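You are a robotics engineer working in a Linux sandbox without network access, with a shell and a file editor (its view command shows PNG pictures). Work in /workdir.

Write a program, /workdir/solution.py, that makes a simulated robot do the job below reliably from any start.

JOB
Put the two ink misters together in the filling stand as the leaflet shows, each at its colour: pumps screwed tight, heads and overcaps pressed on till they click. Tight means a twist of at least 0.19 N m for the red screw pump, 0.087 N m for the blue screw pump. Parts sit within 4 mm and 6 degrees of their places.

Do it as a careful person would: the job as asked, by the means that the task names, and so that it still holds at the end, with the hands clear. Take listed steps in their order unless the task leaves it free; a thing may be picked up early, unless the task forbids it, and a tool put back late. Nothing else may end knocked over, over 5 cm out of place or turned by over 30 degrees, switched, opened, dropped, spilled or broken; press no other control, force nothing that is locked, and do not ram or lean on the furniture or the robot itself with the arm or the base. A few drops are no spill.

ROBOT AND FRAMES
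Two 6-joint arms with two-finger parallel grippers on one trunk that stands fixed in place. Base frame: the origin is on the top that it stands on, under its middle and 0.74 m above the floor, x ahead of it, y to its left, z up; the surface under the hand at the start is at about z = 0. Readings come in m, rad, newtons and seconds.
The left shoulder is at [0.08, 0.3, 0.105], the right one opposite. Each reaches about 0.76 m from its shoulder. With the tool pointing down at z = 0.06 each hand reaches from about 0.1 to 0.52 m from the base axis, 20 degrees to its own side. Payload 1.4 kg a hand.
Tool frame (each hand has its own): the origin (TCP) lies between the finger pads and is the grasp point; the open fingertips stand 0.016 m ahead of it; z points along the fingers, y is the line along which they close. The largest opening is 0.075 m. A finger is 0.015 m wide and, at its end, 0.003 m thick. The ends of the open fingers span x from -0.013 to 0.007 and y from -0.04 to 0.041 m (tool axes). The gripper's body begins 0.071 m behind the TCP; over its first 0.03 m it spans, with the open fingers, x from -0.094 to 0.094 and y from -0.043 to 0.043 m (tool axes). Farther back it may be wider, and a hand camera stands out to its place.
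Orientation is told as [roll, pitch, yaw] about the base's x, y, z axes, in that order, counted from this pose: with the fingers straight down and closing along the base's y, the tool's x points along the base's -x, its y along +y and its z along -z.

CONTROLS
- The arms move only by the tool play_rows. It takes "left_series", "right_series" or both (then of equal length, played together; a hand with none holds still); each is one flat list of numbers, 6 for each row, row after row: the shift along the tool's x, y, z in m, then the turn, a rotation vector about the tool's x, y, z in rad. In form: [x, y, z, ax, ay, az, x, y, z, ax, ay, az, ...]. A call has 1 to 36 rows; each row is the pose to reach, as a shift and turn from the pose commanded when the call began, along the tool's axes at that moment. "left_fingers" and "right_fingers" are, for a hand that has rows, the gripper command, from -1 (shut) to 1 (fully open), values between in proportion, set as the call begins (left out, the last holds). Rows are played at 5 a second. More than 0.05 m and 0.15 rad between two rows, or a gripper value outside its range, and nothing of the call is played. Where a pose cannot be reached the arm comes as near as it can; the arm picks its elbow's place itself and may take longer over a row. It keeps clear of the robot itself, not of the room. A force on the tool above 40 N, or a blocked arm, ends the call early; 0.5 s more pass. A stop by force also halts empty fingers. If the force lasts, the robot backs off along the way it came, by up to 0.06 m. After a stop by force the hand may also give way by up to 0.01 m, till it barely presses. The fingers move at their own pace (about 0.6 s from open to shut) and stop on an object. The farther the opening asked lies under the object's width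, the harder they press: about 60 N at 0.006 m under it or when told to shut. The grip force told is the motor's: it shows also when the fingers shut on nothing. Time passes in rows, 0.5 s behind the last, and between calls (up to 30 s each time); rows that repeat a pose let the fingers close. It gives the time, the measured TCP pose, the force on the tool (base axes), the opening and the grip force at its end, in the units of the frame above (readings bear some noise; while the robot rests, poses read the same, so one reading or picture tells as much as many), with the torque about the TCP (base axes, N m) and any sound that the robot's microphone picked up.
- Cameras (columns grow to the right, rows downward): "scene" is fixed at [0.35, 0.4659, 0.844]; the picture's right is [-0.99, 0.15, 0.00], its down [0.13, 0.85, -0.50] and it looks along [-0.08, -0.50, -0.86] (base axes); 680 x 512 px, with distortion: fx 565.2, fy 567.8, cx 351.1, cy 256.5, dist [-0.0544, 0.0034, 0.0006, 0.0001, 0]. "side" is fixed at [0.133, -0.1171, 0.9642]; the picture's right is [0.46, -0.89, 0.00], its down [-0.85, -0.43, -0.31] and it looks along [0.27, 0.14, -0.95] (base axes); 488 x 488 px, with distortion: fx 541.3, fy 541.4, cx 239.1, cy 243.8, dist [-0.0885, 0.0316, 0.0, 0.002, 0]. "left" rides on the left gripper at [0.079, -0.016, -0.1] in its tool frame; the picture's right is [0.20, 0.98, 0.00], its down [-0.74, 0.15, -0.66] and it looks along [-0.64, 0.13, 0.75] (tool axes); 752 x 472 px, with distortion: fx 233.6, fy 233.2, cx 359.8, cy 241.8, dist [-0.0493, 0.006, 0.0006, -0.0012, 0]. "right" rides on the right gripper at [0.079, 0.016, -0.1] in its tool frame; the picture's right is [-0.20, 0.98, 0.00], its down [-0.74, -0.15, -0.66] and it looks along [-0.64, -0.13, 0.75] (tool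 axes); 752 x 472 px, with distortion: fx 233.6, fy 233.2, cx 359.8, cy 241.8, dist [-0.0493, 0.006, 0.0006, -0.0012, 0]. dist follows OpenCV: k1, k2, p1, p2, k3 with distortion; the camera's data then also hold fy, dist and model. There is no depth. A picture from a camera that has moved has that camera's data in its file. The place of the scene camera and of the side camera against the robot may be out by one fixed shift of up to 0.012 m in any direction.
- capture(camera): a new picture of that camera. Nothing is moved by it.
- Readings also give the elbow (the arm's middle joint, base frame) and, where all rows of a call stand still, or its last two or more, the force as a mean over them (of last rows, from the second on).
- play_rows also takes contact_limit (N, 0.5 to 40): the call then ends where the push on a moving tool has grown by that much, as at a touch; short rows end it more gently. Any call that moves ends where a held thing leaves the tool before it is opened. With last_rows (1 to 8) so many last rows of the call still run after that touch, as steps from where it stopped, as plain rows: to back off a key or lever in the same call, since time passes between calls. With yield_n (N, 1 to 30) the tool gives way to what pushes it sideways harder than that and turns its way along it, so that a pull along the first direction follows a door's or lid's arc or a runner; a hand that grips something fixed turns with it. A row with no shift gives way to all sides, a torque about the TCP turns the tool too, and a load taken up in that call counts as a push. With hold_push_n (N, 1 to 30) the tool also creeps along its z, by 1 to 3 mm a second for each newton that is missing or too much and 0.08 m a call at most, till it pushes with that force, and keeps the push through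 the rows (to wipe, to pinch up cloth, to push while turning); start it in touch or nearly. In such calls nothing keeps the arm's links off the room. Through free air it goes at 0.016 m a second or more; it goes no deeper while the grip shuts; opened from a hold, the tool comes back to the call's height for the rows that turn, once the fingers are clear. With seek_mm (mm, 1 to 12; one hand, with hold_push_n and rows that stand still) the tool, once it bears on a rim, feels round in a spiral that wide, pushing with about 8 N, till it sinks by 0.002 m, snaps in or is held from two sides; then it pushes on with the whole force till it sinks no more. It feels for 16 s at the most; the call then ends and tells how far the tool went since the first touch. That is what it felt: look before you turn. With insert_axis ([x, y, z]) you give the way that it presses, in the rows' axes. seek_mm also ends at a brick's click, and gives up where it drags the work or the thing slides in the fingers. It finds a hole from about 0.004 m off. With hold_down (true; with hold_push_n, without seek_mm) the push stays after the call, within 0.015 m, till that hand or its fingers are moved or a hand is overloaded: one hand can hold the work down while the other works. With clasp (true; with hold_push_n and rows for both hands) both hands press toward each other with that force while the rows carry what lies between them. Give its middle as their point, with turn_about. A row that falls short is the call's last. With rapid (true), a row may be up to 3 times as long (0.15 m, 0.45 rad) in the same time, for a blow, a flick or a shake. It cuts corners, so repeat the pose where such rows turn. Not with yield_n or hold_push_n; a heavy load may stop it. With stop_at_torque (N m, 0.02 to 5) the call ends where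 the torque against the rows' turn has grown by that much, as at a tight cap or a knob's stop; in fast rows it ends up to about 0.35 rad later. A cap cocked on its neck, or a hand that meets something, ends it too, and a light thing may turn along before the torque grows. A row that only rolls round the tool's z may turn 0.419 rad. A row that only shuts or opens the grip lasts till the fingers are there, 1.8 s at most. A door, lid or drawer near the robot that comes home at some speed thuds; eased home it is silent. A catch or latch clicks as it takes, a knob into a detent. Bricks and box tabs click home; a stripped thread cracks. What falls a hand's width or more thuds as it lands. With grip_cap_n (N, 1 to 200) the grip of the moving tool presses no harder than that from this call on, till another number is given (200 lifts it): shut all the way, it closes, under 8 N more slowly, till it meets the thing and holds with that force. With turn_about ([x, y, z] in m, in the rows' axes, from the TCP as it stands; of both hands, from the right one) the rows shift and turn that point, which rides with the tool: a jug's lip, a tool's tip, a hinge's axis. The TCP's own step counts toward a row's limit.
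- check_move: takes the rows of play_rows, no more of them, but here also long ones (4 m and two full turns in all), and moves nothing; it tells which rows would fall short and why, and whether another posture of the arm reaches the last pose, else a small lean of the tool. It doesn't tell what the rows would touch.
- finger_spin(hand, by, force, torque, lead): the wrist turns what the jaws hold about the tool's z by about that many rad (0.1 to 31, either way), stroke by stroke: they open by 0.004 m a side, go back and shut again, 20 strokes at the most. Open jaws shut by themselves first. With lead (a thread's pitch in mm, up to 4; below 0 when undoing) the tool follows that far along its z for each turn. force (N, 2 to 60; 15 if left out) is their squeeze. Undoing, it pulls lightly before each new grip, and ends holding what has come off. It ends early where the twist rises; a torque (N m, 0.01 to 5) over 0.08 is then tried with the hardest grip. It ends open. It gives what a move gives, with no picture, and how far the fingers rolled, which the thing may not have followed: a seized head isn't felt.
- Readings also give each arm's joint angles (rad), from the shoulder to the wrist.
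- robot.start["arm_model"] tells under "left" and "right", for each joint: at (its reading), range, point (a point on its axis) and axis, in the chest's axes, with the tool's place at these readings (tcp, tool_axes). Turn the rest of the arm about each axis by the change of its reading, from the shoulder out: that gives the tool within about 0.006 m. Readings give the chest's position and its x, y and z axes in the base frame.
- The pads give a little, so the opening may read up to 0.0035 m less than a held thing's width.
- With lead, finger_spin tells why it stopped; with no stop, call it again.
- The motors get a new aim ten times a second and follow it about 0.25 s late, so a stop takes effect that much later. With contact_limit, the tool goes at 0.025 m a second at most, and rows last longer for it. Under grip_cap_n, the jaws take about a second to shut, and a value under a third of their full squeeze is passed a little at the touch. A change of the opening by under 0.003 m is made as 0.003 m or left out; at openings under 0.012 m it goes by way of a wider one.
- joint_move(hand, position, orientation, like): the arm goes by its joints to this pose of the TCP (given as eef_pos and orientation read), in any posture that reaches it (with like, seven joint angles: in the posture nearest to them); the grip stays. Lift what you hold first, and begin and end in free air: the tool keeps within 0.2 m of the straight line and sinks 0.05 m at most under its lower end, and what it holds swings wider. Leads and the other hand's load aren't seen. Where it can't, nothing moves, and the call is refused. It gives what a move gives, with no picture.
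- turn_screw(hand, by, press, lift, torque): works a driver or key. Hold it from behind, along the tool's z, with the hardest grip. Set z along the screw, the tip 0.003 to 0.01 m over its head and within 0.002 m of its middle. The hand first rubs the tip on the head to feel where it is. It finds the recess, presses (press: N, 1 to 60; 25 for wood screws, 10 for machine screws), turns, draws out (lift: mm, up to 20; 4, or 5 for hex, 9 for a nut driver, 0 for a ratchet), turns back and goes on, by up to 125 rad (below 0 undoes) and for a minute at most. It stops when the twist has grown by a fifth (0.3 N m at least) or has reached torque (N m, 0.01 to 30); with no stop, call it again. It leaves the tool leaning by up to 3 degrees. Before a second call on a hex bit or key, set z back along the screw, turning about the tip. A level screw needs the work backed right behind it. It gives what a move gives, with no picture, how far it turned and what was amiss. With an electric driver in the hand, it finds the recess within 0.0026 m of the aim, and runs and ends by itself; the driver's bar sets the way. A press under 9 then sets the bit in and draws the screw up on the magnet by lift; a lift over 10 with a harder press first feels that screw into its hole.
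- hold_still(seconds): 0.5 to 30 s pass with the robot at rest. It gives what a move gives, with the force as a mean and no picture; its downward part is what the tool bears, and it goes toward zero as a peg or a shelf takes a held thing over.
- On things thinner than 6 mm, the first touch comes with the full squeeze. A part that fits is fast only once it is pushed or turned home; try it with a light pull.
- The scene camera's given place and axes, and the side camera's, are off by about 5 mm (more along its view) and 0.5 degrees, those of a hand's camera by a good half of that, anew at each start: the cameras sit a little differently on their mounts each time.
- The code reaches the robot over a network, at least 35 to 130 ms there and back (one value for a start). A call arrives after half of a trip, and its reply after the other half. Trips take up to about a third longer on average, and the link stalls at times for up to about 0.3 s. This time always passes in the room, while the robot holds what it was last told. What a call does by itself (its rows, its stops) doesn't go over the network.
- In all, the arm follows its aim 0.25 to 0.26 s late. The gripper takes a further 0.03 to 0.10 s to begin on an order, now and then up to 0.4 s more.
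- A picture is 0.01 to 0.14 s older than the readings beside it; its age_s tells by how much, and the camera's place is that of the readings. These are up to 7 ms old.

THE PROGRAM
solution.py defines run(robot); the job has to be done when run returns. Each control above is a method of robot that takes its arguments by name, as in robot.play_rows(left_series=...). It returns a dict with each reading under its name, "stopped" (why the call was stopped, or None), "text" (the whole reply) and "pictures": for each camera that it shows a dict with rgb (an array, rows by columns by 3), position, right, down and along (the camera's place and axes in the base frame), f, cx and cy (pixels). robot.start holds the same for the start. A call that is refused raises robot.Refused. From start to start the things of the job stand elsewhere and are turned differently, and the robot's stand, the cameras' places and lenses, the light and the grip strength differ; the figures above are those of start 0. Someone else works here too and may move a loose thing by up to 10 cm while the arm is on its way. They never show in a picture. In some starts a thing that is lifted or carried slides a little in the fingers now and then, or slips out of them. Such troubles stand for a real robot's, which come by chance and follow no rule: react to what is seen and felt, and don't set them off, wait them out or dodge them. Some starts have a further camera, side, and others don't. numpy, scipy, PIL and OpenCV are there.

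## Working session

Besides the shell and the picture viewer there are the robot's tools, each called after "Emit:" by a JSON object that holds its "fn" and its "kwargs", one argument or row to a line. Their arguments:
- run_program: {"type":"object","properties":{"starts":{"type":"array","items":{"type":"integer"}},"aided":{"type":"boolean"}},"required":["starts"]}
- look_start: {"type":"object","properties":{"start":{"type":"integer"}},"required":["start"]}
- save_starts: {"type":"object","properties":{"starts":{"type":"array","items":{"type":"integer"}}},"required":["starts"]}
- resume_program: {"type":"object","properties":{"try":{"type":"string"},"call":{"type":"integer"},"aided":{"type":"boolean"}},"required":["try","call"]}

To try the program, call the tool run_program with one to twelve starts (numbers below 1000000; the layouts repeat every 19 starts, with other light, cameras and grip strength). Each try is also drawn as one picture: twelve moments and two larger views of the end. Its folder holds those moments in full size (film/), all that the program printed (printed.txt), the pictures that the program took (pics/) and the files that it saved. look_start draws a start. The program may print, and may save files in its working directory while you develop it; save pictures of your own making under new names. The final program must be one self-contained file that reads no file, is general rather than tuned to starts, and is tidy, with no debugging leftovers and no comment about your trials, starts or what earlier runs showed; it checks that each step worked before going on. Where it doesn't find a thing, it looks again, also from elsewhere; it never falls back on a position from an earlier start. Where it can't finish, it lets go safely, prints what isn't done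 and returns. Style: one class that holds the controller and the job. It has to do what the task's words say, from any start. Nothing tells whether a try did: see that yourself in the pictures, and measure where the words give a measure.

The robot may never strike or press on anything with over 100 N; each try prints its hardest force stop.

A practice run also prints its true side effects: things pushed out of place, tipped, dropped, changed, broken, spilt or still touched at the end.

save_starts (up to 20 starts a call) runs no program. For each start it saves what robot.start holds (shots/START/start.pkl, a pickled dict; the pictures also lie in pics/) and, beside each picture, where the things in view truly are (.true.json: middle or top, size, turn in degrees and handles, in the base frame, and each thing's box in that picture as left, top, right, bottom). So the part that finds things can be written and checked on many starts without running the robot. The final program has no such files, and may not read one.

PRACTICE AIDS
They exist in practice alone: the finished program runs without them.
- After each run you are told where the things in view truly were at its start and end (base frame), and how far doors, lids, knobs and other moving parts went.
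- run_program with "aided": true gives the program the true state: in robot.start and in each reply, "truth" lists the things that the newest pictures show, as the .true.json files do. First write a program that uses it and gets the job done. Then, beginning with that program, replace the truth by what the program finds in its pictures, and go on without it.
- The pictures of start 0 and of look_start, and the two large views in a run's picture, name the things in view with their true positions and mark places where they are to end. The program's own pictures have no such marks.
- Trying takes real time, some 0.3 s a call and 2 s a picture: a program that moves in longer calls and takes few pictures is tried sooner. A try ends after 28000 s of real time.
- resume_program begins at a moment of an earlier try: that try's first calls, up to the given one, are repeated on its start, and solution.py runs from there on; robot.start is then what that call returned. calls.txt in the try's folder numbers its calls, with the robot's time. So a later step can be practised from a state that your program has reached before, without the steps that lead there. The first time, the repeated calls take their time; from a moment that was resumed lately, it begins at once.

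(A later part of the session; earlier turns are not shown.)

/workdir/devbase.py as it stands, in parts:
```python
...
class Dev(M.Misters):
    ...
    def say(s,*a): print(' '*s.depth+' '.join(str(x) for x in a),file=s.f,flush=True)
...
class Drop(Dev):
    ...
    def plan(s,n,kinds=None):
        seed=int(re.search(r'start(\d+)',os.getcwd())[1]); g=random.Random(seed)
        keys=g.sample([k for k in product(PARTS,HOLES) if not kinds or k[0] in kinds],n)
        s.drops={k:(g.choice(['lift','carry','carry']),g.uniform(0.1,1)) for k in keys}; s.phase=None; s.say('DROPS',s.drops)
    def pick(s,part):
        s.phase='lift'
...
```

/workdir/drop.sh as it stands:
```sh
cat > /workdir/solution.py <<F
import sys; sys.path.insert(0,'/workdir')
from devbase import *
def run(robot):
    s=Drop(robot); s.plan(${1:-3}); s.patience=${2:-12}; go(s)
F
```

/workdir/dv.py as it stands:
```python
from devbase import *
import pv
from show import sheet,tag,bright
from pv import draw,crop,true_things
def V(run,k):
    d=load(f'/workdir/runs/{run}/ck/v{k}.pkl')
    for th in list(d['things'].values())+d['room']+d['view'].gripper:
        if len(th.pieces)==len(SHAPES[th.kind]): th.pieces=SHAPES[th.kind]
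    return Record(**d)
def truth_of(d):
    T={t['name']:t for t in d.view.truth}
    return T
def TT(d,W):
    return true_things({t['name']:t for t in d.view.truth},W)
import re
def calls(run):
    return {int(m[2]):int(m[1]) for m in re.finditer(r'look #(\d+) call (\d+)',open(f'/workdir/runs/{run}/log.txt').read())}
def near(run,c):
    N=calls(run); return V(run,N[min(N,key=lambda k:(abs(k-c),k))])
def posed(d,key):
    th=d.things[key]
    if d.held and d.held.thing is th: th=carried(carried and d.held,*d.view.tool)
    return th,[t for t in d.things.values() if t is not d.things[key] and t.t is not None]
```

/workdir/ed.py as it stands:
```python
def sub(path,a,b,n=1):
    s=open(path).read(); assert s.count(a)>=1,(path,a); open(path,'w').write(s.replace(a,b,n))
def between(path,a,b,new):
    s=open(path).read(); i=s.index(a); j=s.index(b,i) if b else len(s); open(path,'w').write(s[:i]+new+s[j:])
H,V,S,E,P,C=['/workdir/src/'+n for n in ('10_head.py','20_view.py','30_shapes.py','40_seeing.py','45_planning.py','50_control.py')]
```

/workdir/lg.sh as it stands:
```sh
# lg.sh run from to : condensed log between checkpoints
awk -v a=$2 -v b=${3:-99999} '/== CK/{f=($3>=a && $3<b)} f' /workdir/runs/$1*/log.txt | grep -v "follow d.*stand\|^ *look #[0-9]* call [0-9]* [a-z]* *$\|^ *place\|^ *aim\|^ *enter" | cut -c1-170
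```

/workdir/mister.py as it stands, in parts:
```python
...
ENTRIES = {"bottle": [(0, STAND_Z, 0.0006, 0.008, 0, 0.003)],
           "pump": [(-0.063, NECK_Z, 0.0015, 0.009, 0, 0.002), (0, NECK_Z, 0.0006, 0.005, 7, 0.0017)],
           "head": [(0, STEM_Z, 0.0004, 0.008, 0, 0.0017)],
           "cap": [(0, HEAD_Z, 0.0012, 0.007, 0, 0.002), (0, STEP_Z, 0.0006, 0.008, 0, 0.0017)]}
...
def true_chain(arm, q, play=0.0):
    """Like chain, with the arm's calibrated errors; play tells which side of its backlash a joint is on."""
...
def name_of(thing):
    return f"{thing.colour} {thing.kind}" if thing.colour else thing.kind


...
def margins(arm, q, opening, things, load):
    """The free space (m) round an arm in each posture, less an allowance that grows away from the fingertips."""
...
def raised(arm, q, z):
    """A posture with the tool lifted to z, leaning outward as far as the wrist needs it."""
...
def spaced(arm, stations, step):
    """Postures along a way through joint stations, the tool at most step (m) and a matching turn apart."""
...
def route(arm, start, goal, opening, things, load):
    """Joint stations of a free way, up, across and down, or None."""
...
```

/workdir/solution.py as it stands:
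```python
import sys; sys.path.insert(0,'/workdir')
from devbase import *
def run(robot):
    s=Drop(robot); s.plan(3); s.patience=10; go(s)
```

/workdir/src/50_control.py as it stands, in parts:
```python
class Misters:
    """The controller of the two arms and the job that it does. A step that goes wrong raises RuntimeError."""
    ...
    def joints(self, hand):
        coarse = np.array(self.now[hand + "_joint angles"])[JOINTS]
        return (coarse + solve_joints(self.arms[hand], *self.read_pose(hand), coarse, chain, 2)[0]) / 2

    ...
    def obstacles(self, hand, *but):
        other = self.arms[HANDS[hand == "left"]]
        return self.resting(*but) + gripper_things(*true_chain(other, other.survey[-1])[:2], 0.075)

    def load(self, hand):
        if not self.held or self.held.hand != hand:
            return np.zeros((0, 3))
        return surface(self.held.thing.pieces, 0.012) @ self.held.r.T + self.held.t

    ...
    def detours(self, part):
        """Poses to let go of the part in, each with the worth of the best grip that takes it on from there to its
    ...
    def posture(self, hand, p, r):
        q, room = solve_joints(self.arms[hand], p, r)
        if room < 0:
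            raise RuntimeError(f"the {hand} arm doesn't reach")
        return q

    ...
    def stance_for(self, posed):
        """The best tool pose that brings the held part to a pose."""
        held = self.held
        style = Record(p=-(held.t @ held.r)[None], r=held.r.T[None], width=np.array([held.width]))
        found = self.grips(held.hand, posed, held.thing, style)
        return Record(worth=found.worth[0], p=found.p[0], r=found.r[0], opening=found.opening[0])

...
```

```bash
cd /workdir && sh lg.sh 053_start30 280 320 | cut -c1-150 | head -24
```

```text
== CK 288 t=688 real 0 blue pump
put
 fly 289 right . p [287.8 -83.8 193.7] l19 F [ 0.8  0.2 -1.7] Mz 0.03 op 25.4 g13
   hold sup 0.83 /45 blue pump [289.4 -82.  174.4] t0.7 TRUE [289.3 -82.1 174.5] t1 y-67
   follow d [-0.5 -0.5  0. ] sup 0.84 blue bottle [286.6 -83.8  12. ] t0.0 TRUE [287.1 -83.9  12. ] t0 y-153
   glide 291 err [1.  0.3 1.2] p [284.5 -86.4 187.6] l21 F [1.9 2.  1.8] Mz 0.03 op 25.4 g13
   hold sup 0.84 /45 blue pump [285.9 -85.2 167.3] t1.4 TRUE [286.3 -85.1 167.5] t1 y-67
   follow d [-0.  -0.1  0. ] sup 0.84 blue bottle [286.6 -83.9  12. ] t0.0 TRUE [287.1 -83.9  12. ] t0 y-153
  swing 295 right [26.  -0.6 78.4] 0.01536 p [286.5 -84.1 172.2] l18 F [-1.   0.2 -0.1] Mz -0.02 op 25.4 g14
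   hold sup 0.88 /41 blue pump [287.9 -83.1 152.5] t1.7 TRUE [288.4 -83.4 152.5] t2 y-67
   follow d [-0.  0.  0.] sup 0.84 blue bottle [286.5 -83.9  12. ] t0.0 TRUE [287.1 -83.9  12. ] t0 y-153
   glide 298 err [0.4 0.1 0.6] p [284.8 -85.4 124. ] l21 F [1.2 0.9 0.8] Mz 0.0 op 25.4 g13
   hold sup 0.80 /32 blue pump [286.6 -83.8 103.7] t1.2 TRUE [287.3 -83.1 103.5] t1 y-67
   follow d [ 0.1 -0.1  0. ] sup 0.85 blue bottle [286.6 -84.   12. ] t0.0 TRUE [287.1 -83.9  12. ] t0 y-153
  swing 301 right [ 4.3 -0.8 19.1] 0.01074 p [285.1 -85.5 114.2] l19 F [-1.6 -1.2  1.4] Mz -0.01 op 25.4 g13
  push 302 right . 7 p [284.9 -85.2 113.9] l19 F [-0.6 -0.9  8.8] Mz 0.03 op 25.4 g13
  push 303 right . 0 p [285.2 -84.9 114.6] l19 F [-1.4 -0.1  1.3] Mz 0.01 op 25.4 g13
 release
  grip 305 right 0.043 p [285.1 -84.9 114.7] l19 F [-0.4 -0.3 -0.3] Mz 0.03 op 42.5 g0
  glide 306 err [ 0.1 -0.1  0.5] p [285.3 -85.  200.3] l20 F [-1.9 -0.3 -1.4] Mz -0.05 op 42.5 g0
 follow d [-0.2  0.3  0. ] sup 0.83 blue bottle [286.4 -83.7  12. ] t0.0 TRUE [286.1 -83.9  12. ] t0 y-153
 inspect sup 0.80/45 blue pump [286.4 -83.7  95.9] t0.1 TRUE [286.1 -83.9  94.5] t0 y-67 REL 0
== CK 307 t=729 real 48 blue pump
screw blue_pump
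```

```bash
cd /workdir && cat > /tmp/z.py <<'E'
from ed import *
sub('/workdir/devbase.py',"s.phase=None; s.say('DROPS',s.drops)","s.phase=None; s.say('DROPS',s.drops)\n        M.ENTRIES['pump'][1]=M.ENTRIES['pump'][1][:5]+(0.02 if seed%2 else 0.0017,)")
E
sh py /tmp/z.py; sh drop.sh 3 12
```

```text
(no output)
```

Emit:
{"fn": "run_program", "kwargs": {
  "starts": [29,31,32,33],
  "aided": true
}}

```text
start 29: the program ran to its end; ended at 1371 s after 558 calls; force stops 0; side effects: none; picture: runs/054_start29/film.png
truly, at the start (base frame, m): filling stand middle [0.284, 0.056, 0.023], turned 180.0 degrees; red spray bottle middle [0.463, 0.097, 0.051], turned -146.0 degrees; blue spray bottle middle [0.353, 0.249, 0.051], turned -33.0 degrees; red screw pump middle [0.425, -0.173, 0.066], turned -90.0 degrees; red spray head middle [0.337, -0.016, 0.015], turned -5.0 degrees; red overcap middle [0.381, 0.304, 0.021], turned -34.0 degrees; blue screw pump middle [0.425, -0.107, 0.066], turned -90.0 degrees; blue spray head middle [0.284, 0.234, 0.015], turned -177.0 degrees; blue overcap middle [0.406, 0.041, 0.021], turned 153.0 degrees; pump rack middle [0.425, -0.14, 0.045], turned -90.0 degrees; mister project board middle [0.355, 0.1, 0.004], turned -90.0 degrees; mister leaflet middle [0.625, 0.1, 0.133], turned -90.0 degrees; folded teal t-shirt middle [0.326, -0.704, 0.01], turned -91.0 degrees; folded teal t-shirt middle [0.321, -0.709, 0.03], turned -89.0 degrees
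truly, at the end (base frame, m): filling stand middle [0.284, 0.056, 0.023], turned 180.0 degrees; red spray bottle middle [0.329, 0.049, 0.055], turned 39.0 degrees; blue spray bottle middle [0.238, 0.048, 0.055], turned 93.0 degrees; red screw pump middle [0.329, 0.049, 0.072], turned 125.0 degrees; red spray head middle [0.329, 0.049, 0.121], turned -39.0 degrees; red overcap middle [0.329, 0.049, 0.12], turned 87.0 degrees; blue screw pump middle [0.238, 0.048, 0.072], turned 133.0 degrees; blue spray head middle [0.238, 0.048, 0.121], turned -177.0 degrees; blue overcap middle [0.238, 0.048, 0.12], turned 143.0 degrees; pump rack middle [0.425, -0.14, 0.045], turned -90.0 degrees; mister project board middle [0.355, 0.1, 0.004], turned -90.0 degrees; folded teal t-shirt middle [0.321, -0.709, 0.03], turned -89.0 degrees; folded teal t-shirt middle [0.326, -0.704, 0.01], turned -91.0 degrees; mister leaflet middle [0.625, 0.1, 0.133], turned -90.0 degrees
Both misters are put together.
calls 558 t 1371 DROP blue bottle carry; 87:dropped; DROP red pump carry; 138:dropped; DROP red head carry; 377:dropped

start 31: the program ran to its end; ended at 1406 s after 554 calls; force stops 0; side effects: none; picture: runs/054_start31/film.png
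truly, at the start (base frame, m): filling stand middle [0.294, 0.094, 0.023], turned -20.0 degrees; red spray bottle middle [0.439, 0.13, 0.051], turned -59.0 degrees; blue spray bottle middle [0.415, 0.356, 0.051], turned 101.0 degrees; red screw pump middle [0.425, -0.123, 0.066], turned -90.0 degrees; red spray head middle [0.346, -0.001, 0.015], turned -10.0 degrees; red overcap middle [0.348, 0.306, 0.021], turned -67.0 degrees; blue screw pump middle [0.425, -0.057, 0.066], turned -90.0 degrees; blue spray head middle [0.345, 0.201, 0.015], turned -63.0 degrees; blue overcap middle [0.432, 0.016, 0.021], turned 178.0 degrees; mister project board middle [0.355, 0.15, 0.004], turned -90.0 degrees; pump rack middle [0.425, -0.09, 0.045], turned -90.0 degrees; mister leaflet middle [0.625, 0.15, 0.133], turned -90.0 degrees; folded teal t-shirt middle [0.326, -0.654, 0.01], turned -91.0 degrees; folded teal t-shirt middle [0.321, -0.659, 0.03], turned -89.0 degrees
truly, at the end (base frame, m): filling stand middle [0.294, 0.094, 0.023], turned -20.0 degrees; red spray bottle middle [0.254, 0.117, 0.055], turned 104.0 degrees; blue spray bottle middle [0.338, 0.085, 0.055], turned -118.0 degrees; red screw pump middle [0.254, 0.117, 0.072], turned 141.0 degrees; red spray head middle [0.254, 0.117, 0.121], turned -71.0 degrees; red overcap middle [0.254, 0.117, 0.12], turned 105.0 degrees; blue screw pump middle [0.338, 0.085, 0.072], turned 101.0 degrees; blue spray head middle [0.338, 0.085, 0.121], turned -53.0 degrees; blue overcap middle [0.338, 0.085, 0.12], turned 46.0 degrees; mister project board middle [0.355, 0.15, 0.004], turned -90.0 degrees; folded teal t-shirt middle [0.321, -0.659, 0.03], turned -89.0 degrees; folded teal t-shirt middle [0.326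, -0.654, 0.01], turned -91.0 degrees; pump rack middle [0.425, -0.09, 0.045], turned -90.0 degrees; mister leaflet middle [0.625, 0.15, 0.133], turned -90.0 degrees
Both misters are put together.
calls 554 t 1406 DROP red bottle carry; 57:dropped; DROP blue pump lift; 237:dropped; 350:the red head isn't seen where it was; DROP blue cap lift; 470:dropped

start 32: the program ran to its end; ended at 1287 s after 524 calls; force stops 0; side effects: none; picture: runs/054_start32/film.png
truly, at the start (base frame, m): filling stand middle [0.325, 0.0, 0.023], turned -90.0 degrees; red spray bottle middle [0.411, 0.027, 0.051], turned 167.0 degrees; blue spray bottle middle [0.411, 0.187, 0.051], turned 114.0 degrees; red screw pump middle [0.425, -0.273, 0.066], turned -90.0 degrees; red spray head middle [0.362, -0.131, 0.015], turned -5.0 degrees; red overcap middle [0.331, 0.185, 0.021], turned -92.0 degrees; blue screw pump middle [0.425, -0.207, 0.066], turned -90.0 degrees; blue spray head middle [0.29, 0.14, 0.015], turned 35.0 degrees; blue overcap middle [0.379, -0.051, 0.021], turned -85.0 degrees; pump rack middle [0.425, -0.24, 0.045], turned -90.0 degrees; mister project board middle [0.355, 0.0, 0.004], turned -90.0 degrees; mister leaflet middle [0.632, 0.06, 0.133], turned -90.0 degrees
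truly, at the end (base frame, m): filling stand middle [0.325, 0.0, 0.023], turned -90.0 degrees; red spray bottle middle [0.334, 0.045, 0.055], turned -3.0 degrees; blue spray bottle middle [0.334, -0.044, 0.055], turned -114.0 degrees; red screw pump middle [0.334, 0.045, 0.072], turned 149.0 degrees; red spray head middle [0.334, 0.045, 0.121], turned -6.0 degrees; red overcap middle [0.334, 0.045, 0.12], turned 86.0 degrees; blue screw pump middle [0.334, -0.044, 0.072], turned 138.0 degrees; blue spray head middle [0.334, -0.044, 0.121], turned -4.0 degrees; blue overcap middle [0.334, -0.044, 0.12], turned 132.0 degrees; pump rack middle [0.425, -0.24, 0.045], turned -90.0 degrees; mister project board middle [0.355, 0.0, 0.004], turned -90.0 degrees
Both misters are put together.
calls 524 t 1287 DROP blue bottle carry; 79:dropped; DROP red cap carry; 389:dropped; DROP blue cap lift; 470:dropped

start 33: the program ran to its end; ended at 1647 s after 617 calls; force stops 0; side effects: none; picture: runs/054_start33/film.png
truly, at the start (base frame, m): filling stand middle [0.242, 0.02, 0.023], turned 88.0 degrees; red spray bottle middle [0.243, 0.262, 0.051], turned 116.0 degrees; blue spray bottle middle [0.423, 0.203, 0.051], turned 156.0 degrees; red screw pump middle [0.375, -0.223, 0.066], turned -90.0 degrees; red spray head middle [0.244, -0.128, 0.015], turned 93.0 degrees; red overcap middle [0.304, 0.265, 0.021], turned -5.0 degrees; blue screw pump middle [0.375, -0.157, 0.066], turned -90.0 degrees; blue spray head middle [0.309, 0.207, 0.015], turned -62.0 degrees; blue overcap middle [0.392, -0.076, 0.021], turned -6.0 degrees; pump rack middle [0.375, -0.19, 0.045], turned -90.0 degrees; mister project board middle [0.305, 0.05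, 0.004], turned -90.0 degrees; mister leaflet middle [0.575, 0.05, 0.133], turned -90.0 degrees
truly, at the end (base frame, m): filling stand middle [0.242, 0.02, 0.023], turned 88.0 degrees; red spray bottle middle [0.233, -0.026, 0.055], turned 73.0 degrees; blue spray bottle middle [0.235, 0.064, 0.055], turned -11.0 degrees; red screw pump middle [0.233, -0.026, 0.072], turned 66.0 degrees; red overcap middle [0.233, -0.026, 0.12], turned 136.0 degrees; blue screw pump middle [0.235, 0.064, 0.072], turned 146.0 degrees; blue spray head middle [0.235, 0.064, 0.121], turned -150.0 degrees; blue overcap middle [0.253, -0.192, 0.024], turned 60.0 degrees; pump rack middle [0.375, -0.19, 0.045], turned -90.0 degrees; mister project board middle [0.305, 0.05, 0.004], turned -90.0 degrees; folded teal t-shirt middle [0.271, -0.759, 0.03], turned -89.0 degrees; folded teal t-shirt middle [0.276, -0.754, 0.01], turned -91.0 degrees; mister leaflet middle [0.575, 0.05, 0.133], turned -90.0 degrees
Stopped, since patience. Not done: blue cap.
calls 617 t 1647 DROP blue bottle lift; 81:dropped; DROP red pump carry; 131:dropped; DROP blue head carry; 446:dropped; 599:the blue cap isn't seen where it was; 613:the right arm has no free way; 613:the right arm has no free way; 613:the right arm has no free way; 613:the right arm has no free way; 613:the right arm has no free way; 613:the right arm has no free way; 613:the right arm has no free way; 613:the r
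```

```bash
cd /workdir && sh lg.sh 054_start33 570 | cut -c1-170 | head -60; for k in 29 31 33; do grep -A4 "^ *tug" runs/054_start$k/log.txt | grep -v look | cut -c1-120; done
```

```text
== CK 571 t=1479 real 1423 blue cap
tell_ends blue_cap
== CK 571 t=1479 real 1423 blue cap
pick blue_cap
 grip 572 right 0.047 p [ 261.5 -370.3  164. ] l4 F [0.2 0.4 0.4] Mz 0.05 op 47.5 g0
 fly 573 left . p [269.5 348.3 166.8] l3 F [1.6 0.  0.9] Mz 0.02 op 49.9 g0
 fly 574 right . p [399.2 -87.7  85.6] l1 F [-0.2  0.2  1.5] Mz -0.01 op 47.5 g0
 follow d [ 0.3 -0.7 -0. ] sup 0.87 blue cap [381.7 -84.8  21. ] t90.0 TRUE [381.8 -84.2  21. ] t90 y-6
 glide 576 err [-0.4 -1.4 -1.8] p [397.9 -89.1  56.5] l0 F [-0.5  0.7  1.4] Mz -0.04 op 47.5 g0
 follow d [-0.1  0.1  0. ] sup 0.88 blue cap [381.7 -84.7  21. ] t90.0 TRUE [381.8 -84.2  21. ] t90 y-6
 glide 579 err [ 1.7 -0.7 -0.6] p [398.8 -87.4  28.7] l0 F [ 0.3 -0.1  1.2] Mz 0.02 op 47.5 g0
 follow d [0.2 0.2 0. ] sup 0.80 blue cap [381.8 -84.5  21. ] t90.0 TRUE [381.8 -84.2  21. ] t90 y-6
 grip 581 right 0 12 p [396.8 -88.2  25.1] l1 F [-0.4  0.1  3. ] Mz 0.03 op 30.7 g16
 look #161 call 582 right UNGAUGED 
 glide 583 err [ 0.9  0.2 -1.1] p [397.7 -88.   72.9] l1 F [-1.5 -1.1 -1.4] Mz -0.05 op 30.7 g16
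== CK 583 t=1513 real 1457 blue cap
put
 set_aside
  fly 584 right . p [ 271.2 -151.7   74.4] l1 F [ 0.9  0.  -0.2] Mz 0.0 op 30.7 g16
  hold SLID [ 0.4 -0.8  2.5] [ 0.1  0.2 -0. ] sup 0.47 0.84 /39 blue cap [ 262.1 -163.8   67.7] t89.6 TRUE [ 272.2 -134.6   66.7] t89 y-101
  glide 586 err [-0.9 -1.1 -3.1] p [ 270.7 -150.9   41.8] l0 F [0.  0.3 0.8] Mz -0.05 op 30.7 g16
  hold sup 0.83 /46 blue cap [ 261.4 -161.7   38.2] t89.9 TRUE [ 269.6 -132.4   38. ] t90 y-95
  glide 589 err [-1.4  0.1  0.2] p [ 270.  -149.9   27.8] l1 F [-0.4  0.2  4.9] Mz 0.01 op 30.7 g15
  release
   grip 590 right 0.039 p [ 270.3 -148.6   26.2] l1 F [ 0.5 -0.8  1.6] Mz 0.02 op 38.6 g0
   glide 591 err [ 0.3 -1.9  1.3] p [ 270.7 -150.6   71.2] l1 F [-0.4  1.1 -0.8] Mz 0.01 op 38.6 g0
== CK 591 t=1538 real 1492 blue cap
look_at [ 268.1 -149.    21.2]
 fly 592 right . p [ 215.2 -162.8  146.5] l34 F [0.5 0.4 2.3] Mz 0.06 op 38.6 g0
 look #164 call 593 right  ['blue cap']
look_at [ 270.2 -150.8   21. ]
 fly 594 right . p [ 255.2 -205.7  139.5] l34 F [-0.7  0.7 -1.1] Mz -0.01 op 38.6 g0
found blue cap [ 262.5 -164.2   21. ] t90.0 TRUE [ 256.8 -143.1   20. ] t90 y-30
tell_ends blue_cap
== CK 595 t=1548 real 1500 blue cap
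pick blue_cap
 grip 596 left 0.0415 p [267.  348.2 165.7] l3 F [1.2 0.  1.4] Mz -0.01 op 41.0 g0
 fly 597 right . p [ 262.6 -365.4  159. ] l4 F [-1.1 -0.1 -2. ] Mz 0.02 op 38.6 g0
 fly 598 left . p [ 275.2 -144.1   76.4] l39 F [ 1.4 -0.7  0.4] Mz 0.02 op 41.0 g0
 follow d [0. 0. 0.] sup 0.00 0.06 blue cap [ 262.5 -164.2   21. ] t90.0 TRUE [ 258.2 -201.8   39.5] t180 y61
!!  the blue cap isn't seen where it was
recover
== CK 599 t=1560 real 1507 blue cap
look_at [ 257.1 -204.1   23.4]
 fly 600 left . p [ 231.6 -158.6  138.3] l33 F [ 2.2 -3.6  1.9] Mz -0.02 op 41.0 g0
found blue cap [ 257.9 -202.9    8. ] t0.0 TRUE [ 258.2 -201.8   39.5] t180 y61
tell_ends blue_cap
== CK 601 t=1564 real 1511 blue cap
pick blue_cap
 grip 602 right 0.0415 p [ 263.1 -366.2  160. ] l4 F [-1.6  0.5 -0.6] Mz 0.02 op 41.8 g0
 fly 603 left . p [268.8 348.7 165.9] l4 F [1.6 0.7 0.8] Mz 0.0 op 41.0 g0
 fly 604 right . p [ 259.  -211.7   75. ] l29 F [-0.1 -0.1  1.6] Mz 0.02 op 41.8 g0
 follow d [0.2 0.6 0. ] sup 0.89 blue cap [ 258.1 -202.3   39. ] t180.0 TRUE [ 258.2 -201.8   39.5] t180 y61
 glide 606 err [-0.3 -2.  -1.6] p [ 258.6 -209.1   60.9] l30 F [ 0.9 -1.1  1.2] Mz -0.02 op 41.8 g0
 follow d [-0.   0.2  0. ] sup 0.87 blue cap [ 258.1 -202.1   39. ] t180.0 TRUE [ 258.2 -201.8   39.5] t180 y61
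 glide 609 err [-0.3  0.6 -1.6] p [ 257.9 -206.    27.1] l30 F [-0.2 -1.   1.5] Mz 0.02 op 41.8 g0
 follow d [-0.6 -0.   0. ] sup 0.79 blue cap [ 257.5 -202.2   39. ] t180.0 TRUE [ 258.2 -201.8   39.5] t180 y61
 grip 611 right 0 12 p [ 258.4 -205.6   26.7] l30 F [-0.6 -0.7  0.3] Mz -0.03 op 24.5 g16
 glide 613 err [-0.2 -0.2 -0.7] p [ 258.2 -205.9   73.2] l30 F [ 0.2  0.7 -1.8] Mz -0.01 op 24.5 g10
== CK 613 t=1605 real 1551 blue cap
  tug
   swing 181 left [13.   0.2 11.2] -0.008 p [326.1  53.6 124.3] l72 F [ 0.4  0.3 -0.6] Mz -0.01 op 26.2 g14
  aim left red_pump 0.098 0.0006 0 [-0.1  0.8  0. ]
--
  tug
   swing 193 left [12.9  0.1 11.5] -0.008 p [323.6  54.2 121.5] l71 F [ 1.2 -0.1 -0.8] Mz -0.01 op 26.2 g14
   swing 195 left [12.9  0.1 11.5] 0.009 p [324.3  54.8 111.7] l70 F [0.1 0.4 0.2] Mz 0.02 op 26.2 g15
 release
--
  tug
   swing 296 right [ 3.1 -0.4 19.8] -0.008 p [231.8  44.8 121.7] l20 F [ 0.4  0.9 -1.1] Mz -0.01 op 26.4 g15
   swing 298 right [ 3.1 -0.4 19.8] 0.009 p [231.4  45.1 113.9] l19 F [-0.6 -1.7  1.9] Mz 0.0 op 26.2 g14
 release
  tug
   swing 154 right [ 5.8 -0.6 18.1] -0.008 p [246.9 124.2 119.4] l30 F [ 0.   1.2 -1.2] Mz 0.01 op 26.2 g16
   swing 156 right [ 5.8 -0.6 18.1] 0.009 p [247.1 124.3 113.2] l29 F [-0.9 -1.3  1.2] Mz -0.02 op 26.2 g16
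 release
--
  tug
   swing 281 left [ 7.3  0.3 17.8] -0.008 p [331.1  97.5 119.1] l31 F [ 0.1 -1.1 -0.9] Mz -0.01 op 26.2 g15
   swing 283 left [ 7.3  0.3 17.8] 0.009 p [330.   95.8 113.3] l30 F [-1.6  2.9  2. ] Mz -0.02 op 26.2 g16
 release
  tug
   swing 213 right [11.2 -0.1 10.9] -0.008 p [238.5 -43.9 113.1] l80 F [ 0.2  1.  -1.2] Mz 0.02 op 25.9 g16
   swing 215 right [11.2 -0.1 10.9] 0.009 p [237.8 -42.3 107.3] l80 F [-1.2 -1.6  3. ] Mz -0.01 op 25.9 g16
 release
--
  tug
   swing 330 right [ 4.7 -0.1 20.2] -0.008 p [237.5  54.3 121.1] l20 F [ 0.4  1.  -1.5] Mz 0.0 op 25.4 g17
   swing 332 right [ 4.7 -0.1 20.2] 0.009 p [238.5  54.1 115. ] l20 F [-0.4 -1.9  2.9] Mz -0.02 op 25.4 g17
 release
```

View /workdir/runs/054_start33/film.png

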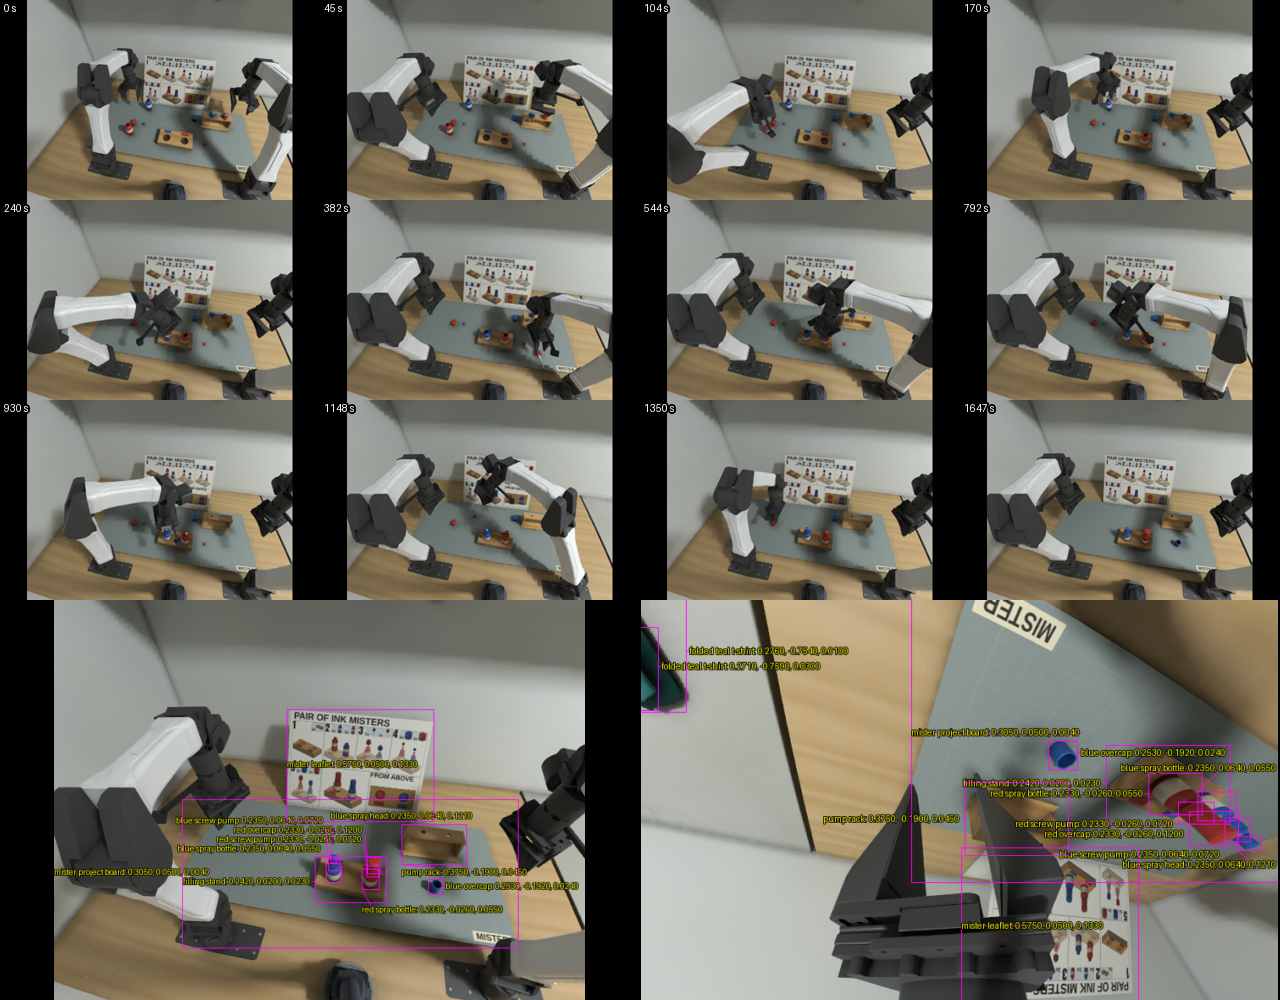

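```bash
cd /workdir && cat > /tmp/x.py <<'E'
from dv import *
s=M.Misters.__new__(M.Misters); vars(s).update(load('/workdir/runs/054_start33/ck/s613.pkl'))
hand,part=s.held.hand,s.held.thing; arm=s.arms[hand]
stances=[(s.stance_for(rest),onward) for rest,onward in s.detours(part)]
options=sorted([(min(st.worth,on)+0.1*st.worth,i,st) for i,(st,on) in enumerate(stances) if st.worth],reverse=True)
print(len(options),'start',s.joints(hand).round(2)*100,arm.limits.T*100)
for w,i,st in options[:8]:
    goal=s.posture(hand,st.p+0.045*UP,st.r); t=time.time()
    ro=route(arm,s.joints(hand),goal,s.opening(hand),s.obstacles(hand),s.load(hand))
    print('%.2f'%w,st.p*1000,'lean %.0f'%np.degrees(np.arccos(-st.r[2,2])),goal*100,ro is not None,'%.1fs'%(time.time()-t),[raised(arm,goal,z) is not None for z in (0.14,0.17,0.2,0.23,0.26,0.3)],[raised(arm,s.joints(hand),z) is not None for z in (0.14,0.17,0.2,0.23,0.26,0.3)])
w,i,st=options[0]; goal=s.posture(hand,st.p+0.045*UP,st.r); start=s.joints(hand)
things,load_,opening=s.obstacles(hand),s.load(hand),s.opening(hand)
for detour,z in product((False,True),(0.14,0.17,0.2,0.23,0.26,0.3)):
    tops=[raised(arm,q,z) for q in (start,goal)]
    if any(q is None for q in tops): continue
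    middle=[(tops[0]+tops[1])/2+[0,-0.25,0,0,0,0]]*detour
    way=spaced(arm,np.array([start,tops[0],*middle,tops[1],goal]),0.012); m=margins(arm,way,opening,things,load_); k=m.argmin()
    print(detour,z,len(way),k,'%.1f'%(m[k]*1000),[(name_of(t),round(margins(arm,way[k:k+1],opening,[t],load_)[0]*1000)) for t in things if margins(arm,way[k:k+1],opening,[t],load_)[0]<0.01],true_chain(arm,way[k])[0]*1000)
E
sh py /tmp/x.py; grep -c "no free way" runs/0[45]*/log.txt | grep -v ":0"
```

```text
20 start [ -8. -21. 239. 101. 105. 144.] [[-258.31 -153.59    3.49 -153.59    3.49 -205.95]
 [ 301.94  205.95  305.43  153.59  310.67  205.95]]
0.59 [301.89 190.35  31.  ] lean 31 [108.23  91.54  70.99 101.71 131.   -46.18] False 0.6s [True, True, True, True, True, True] [True, True, True, True, True, True]
0.58 [295.62 188.83  28.43] lean 46 [ 99.17  89.04  82.93  98.62  86.64 -98.43] True 0.7s [True, True, True, True, True, True] [True, True, True, True, True, True]
0.52 [314.56 177.45  28.4 ] lean 46 [123.42  80.43  98.53  90.92 226.38 115.09] True 0.7s [True, True, True, True, True, True] [True, True, True, True, True, True]
0.50 [295.18 188.28  30.93] lean 32 [ 107.78   93.08   67.42  114.26  114.79 -110.01] False 0.7s [True, True, True, True, True, True] [True, True, True, True, True, True]
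0.49 [ 268.19 -151.06   28.43] lean 46 [ 47.78 -51.46 254.19  41.08 116.75 -45.8 ] True 0.0s [True, True, True, True, True, True] [True, True, True, True, True, True]
0.47 [ 268.08 -151.25   31.  ] lean 31 [ 57.39 -32.6  232.03  65.89 132.17 -45.04] True 0.0s [True, True, True, True, True, True] [True, True, True, True, True, True]
0.40 [313.22 183.1   30.83] lean 34 [108.7   71.76 110.22  73.03 169.89  74.24] True 0.0s [True, True, True, True, True, True] [True, True, True, True, True, True]
0.40 [314.26 176.81  30.83] lean 34 [115.03  77.36  98.24  94.9  199.07 127.4 ] True 0.0s [True, True, True, True, True, True] [True, True, True, True, True, True]
False 0.14 57 52 -3.0 [('finger', -3)] [302.28 191.08 123.45]
False 0.17 62 57 -1.6 [('finger', -2)] [302.88 192.2  123.8 ]
False 0.2 67 62 -7.4 [('hand', 9), ('finger', -7)] [304.4  195.09 123.26]
False 0.23 72 67 -5.4 [('finger', -5)] [304.25 194.76 123.22]
False 0.26 77 72 -5.3 [('finger', -5)] [304.77 195.72 123.2 ]
False 0.3 83 78 -6.8 [('hand', 10), ('finger', -7)] [305.7  197.43 123.18]
True 0.14 60 55 -2.9 [('finger', -3)] [302.27 191.07 123.82]
True 0.17 66 61 -1.7 [('finger', -2)] [302.88 192.2  123.24]
True 0.2 71 66 -7.4 [('hand', 9), ('finger', -7)] [304.41 195.1  123.46]
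True 0.23 76 71 -5.3 [('finger', -5)] [304.26 194.77 123.48]
True 0.26 81 76 -5.3 [('finger', -5)] [304.78 195.74 123.43]
True 0.3 88 83 -6.8 [('hand', 10), ('finger', -7)] [305.69 197.41 123.03]
runs/046_start22/log.txt:1
runs/049_start26/log.txt:1
runs/054_start33/log.txt:8
```

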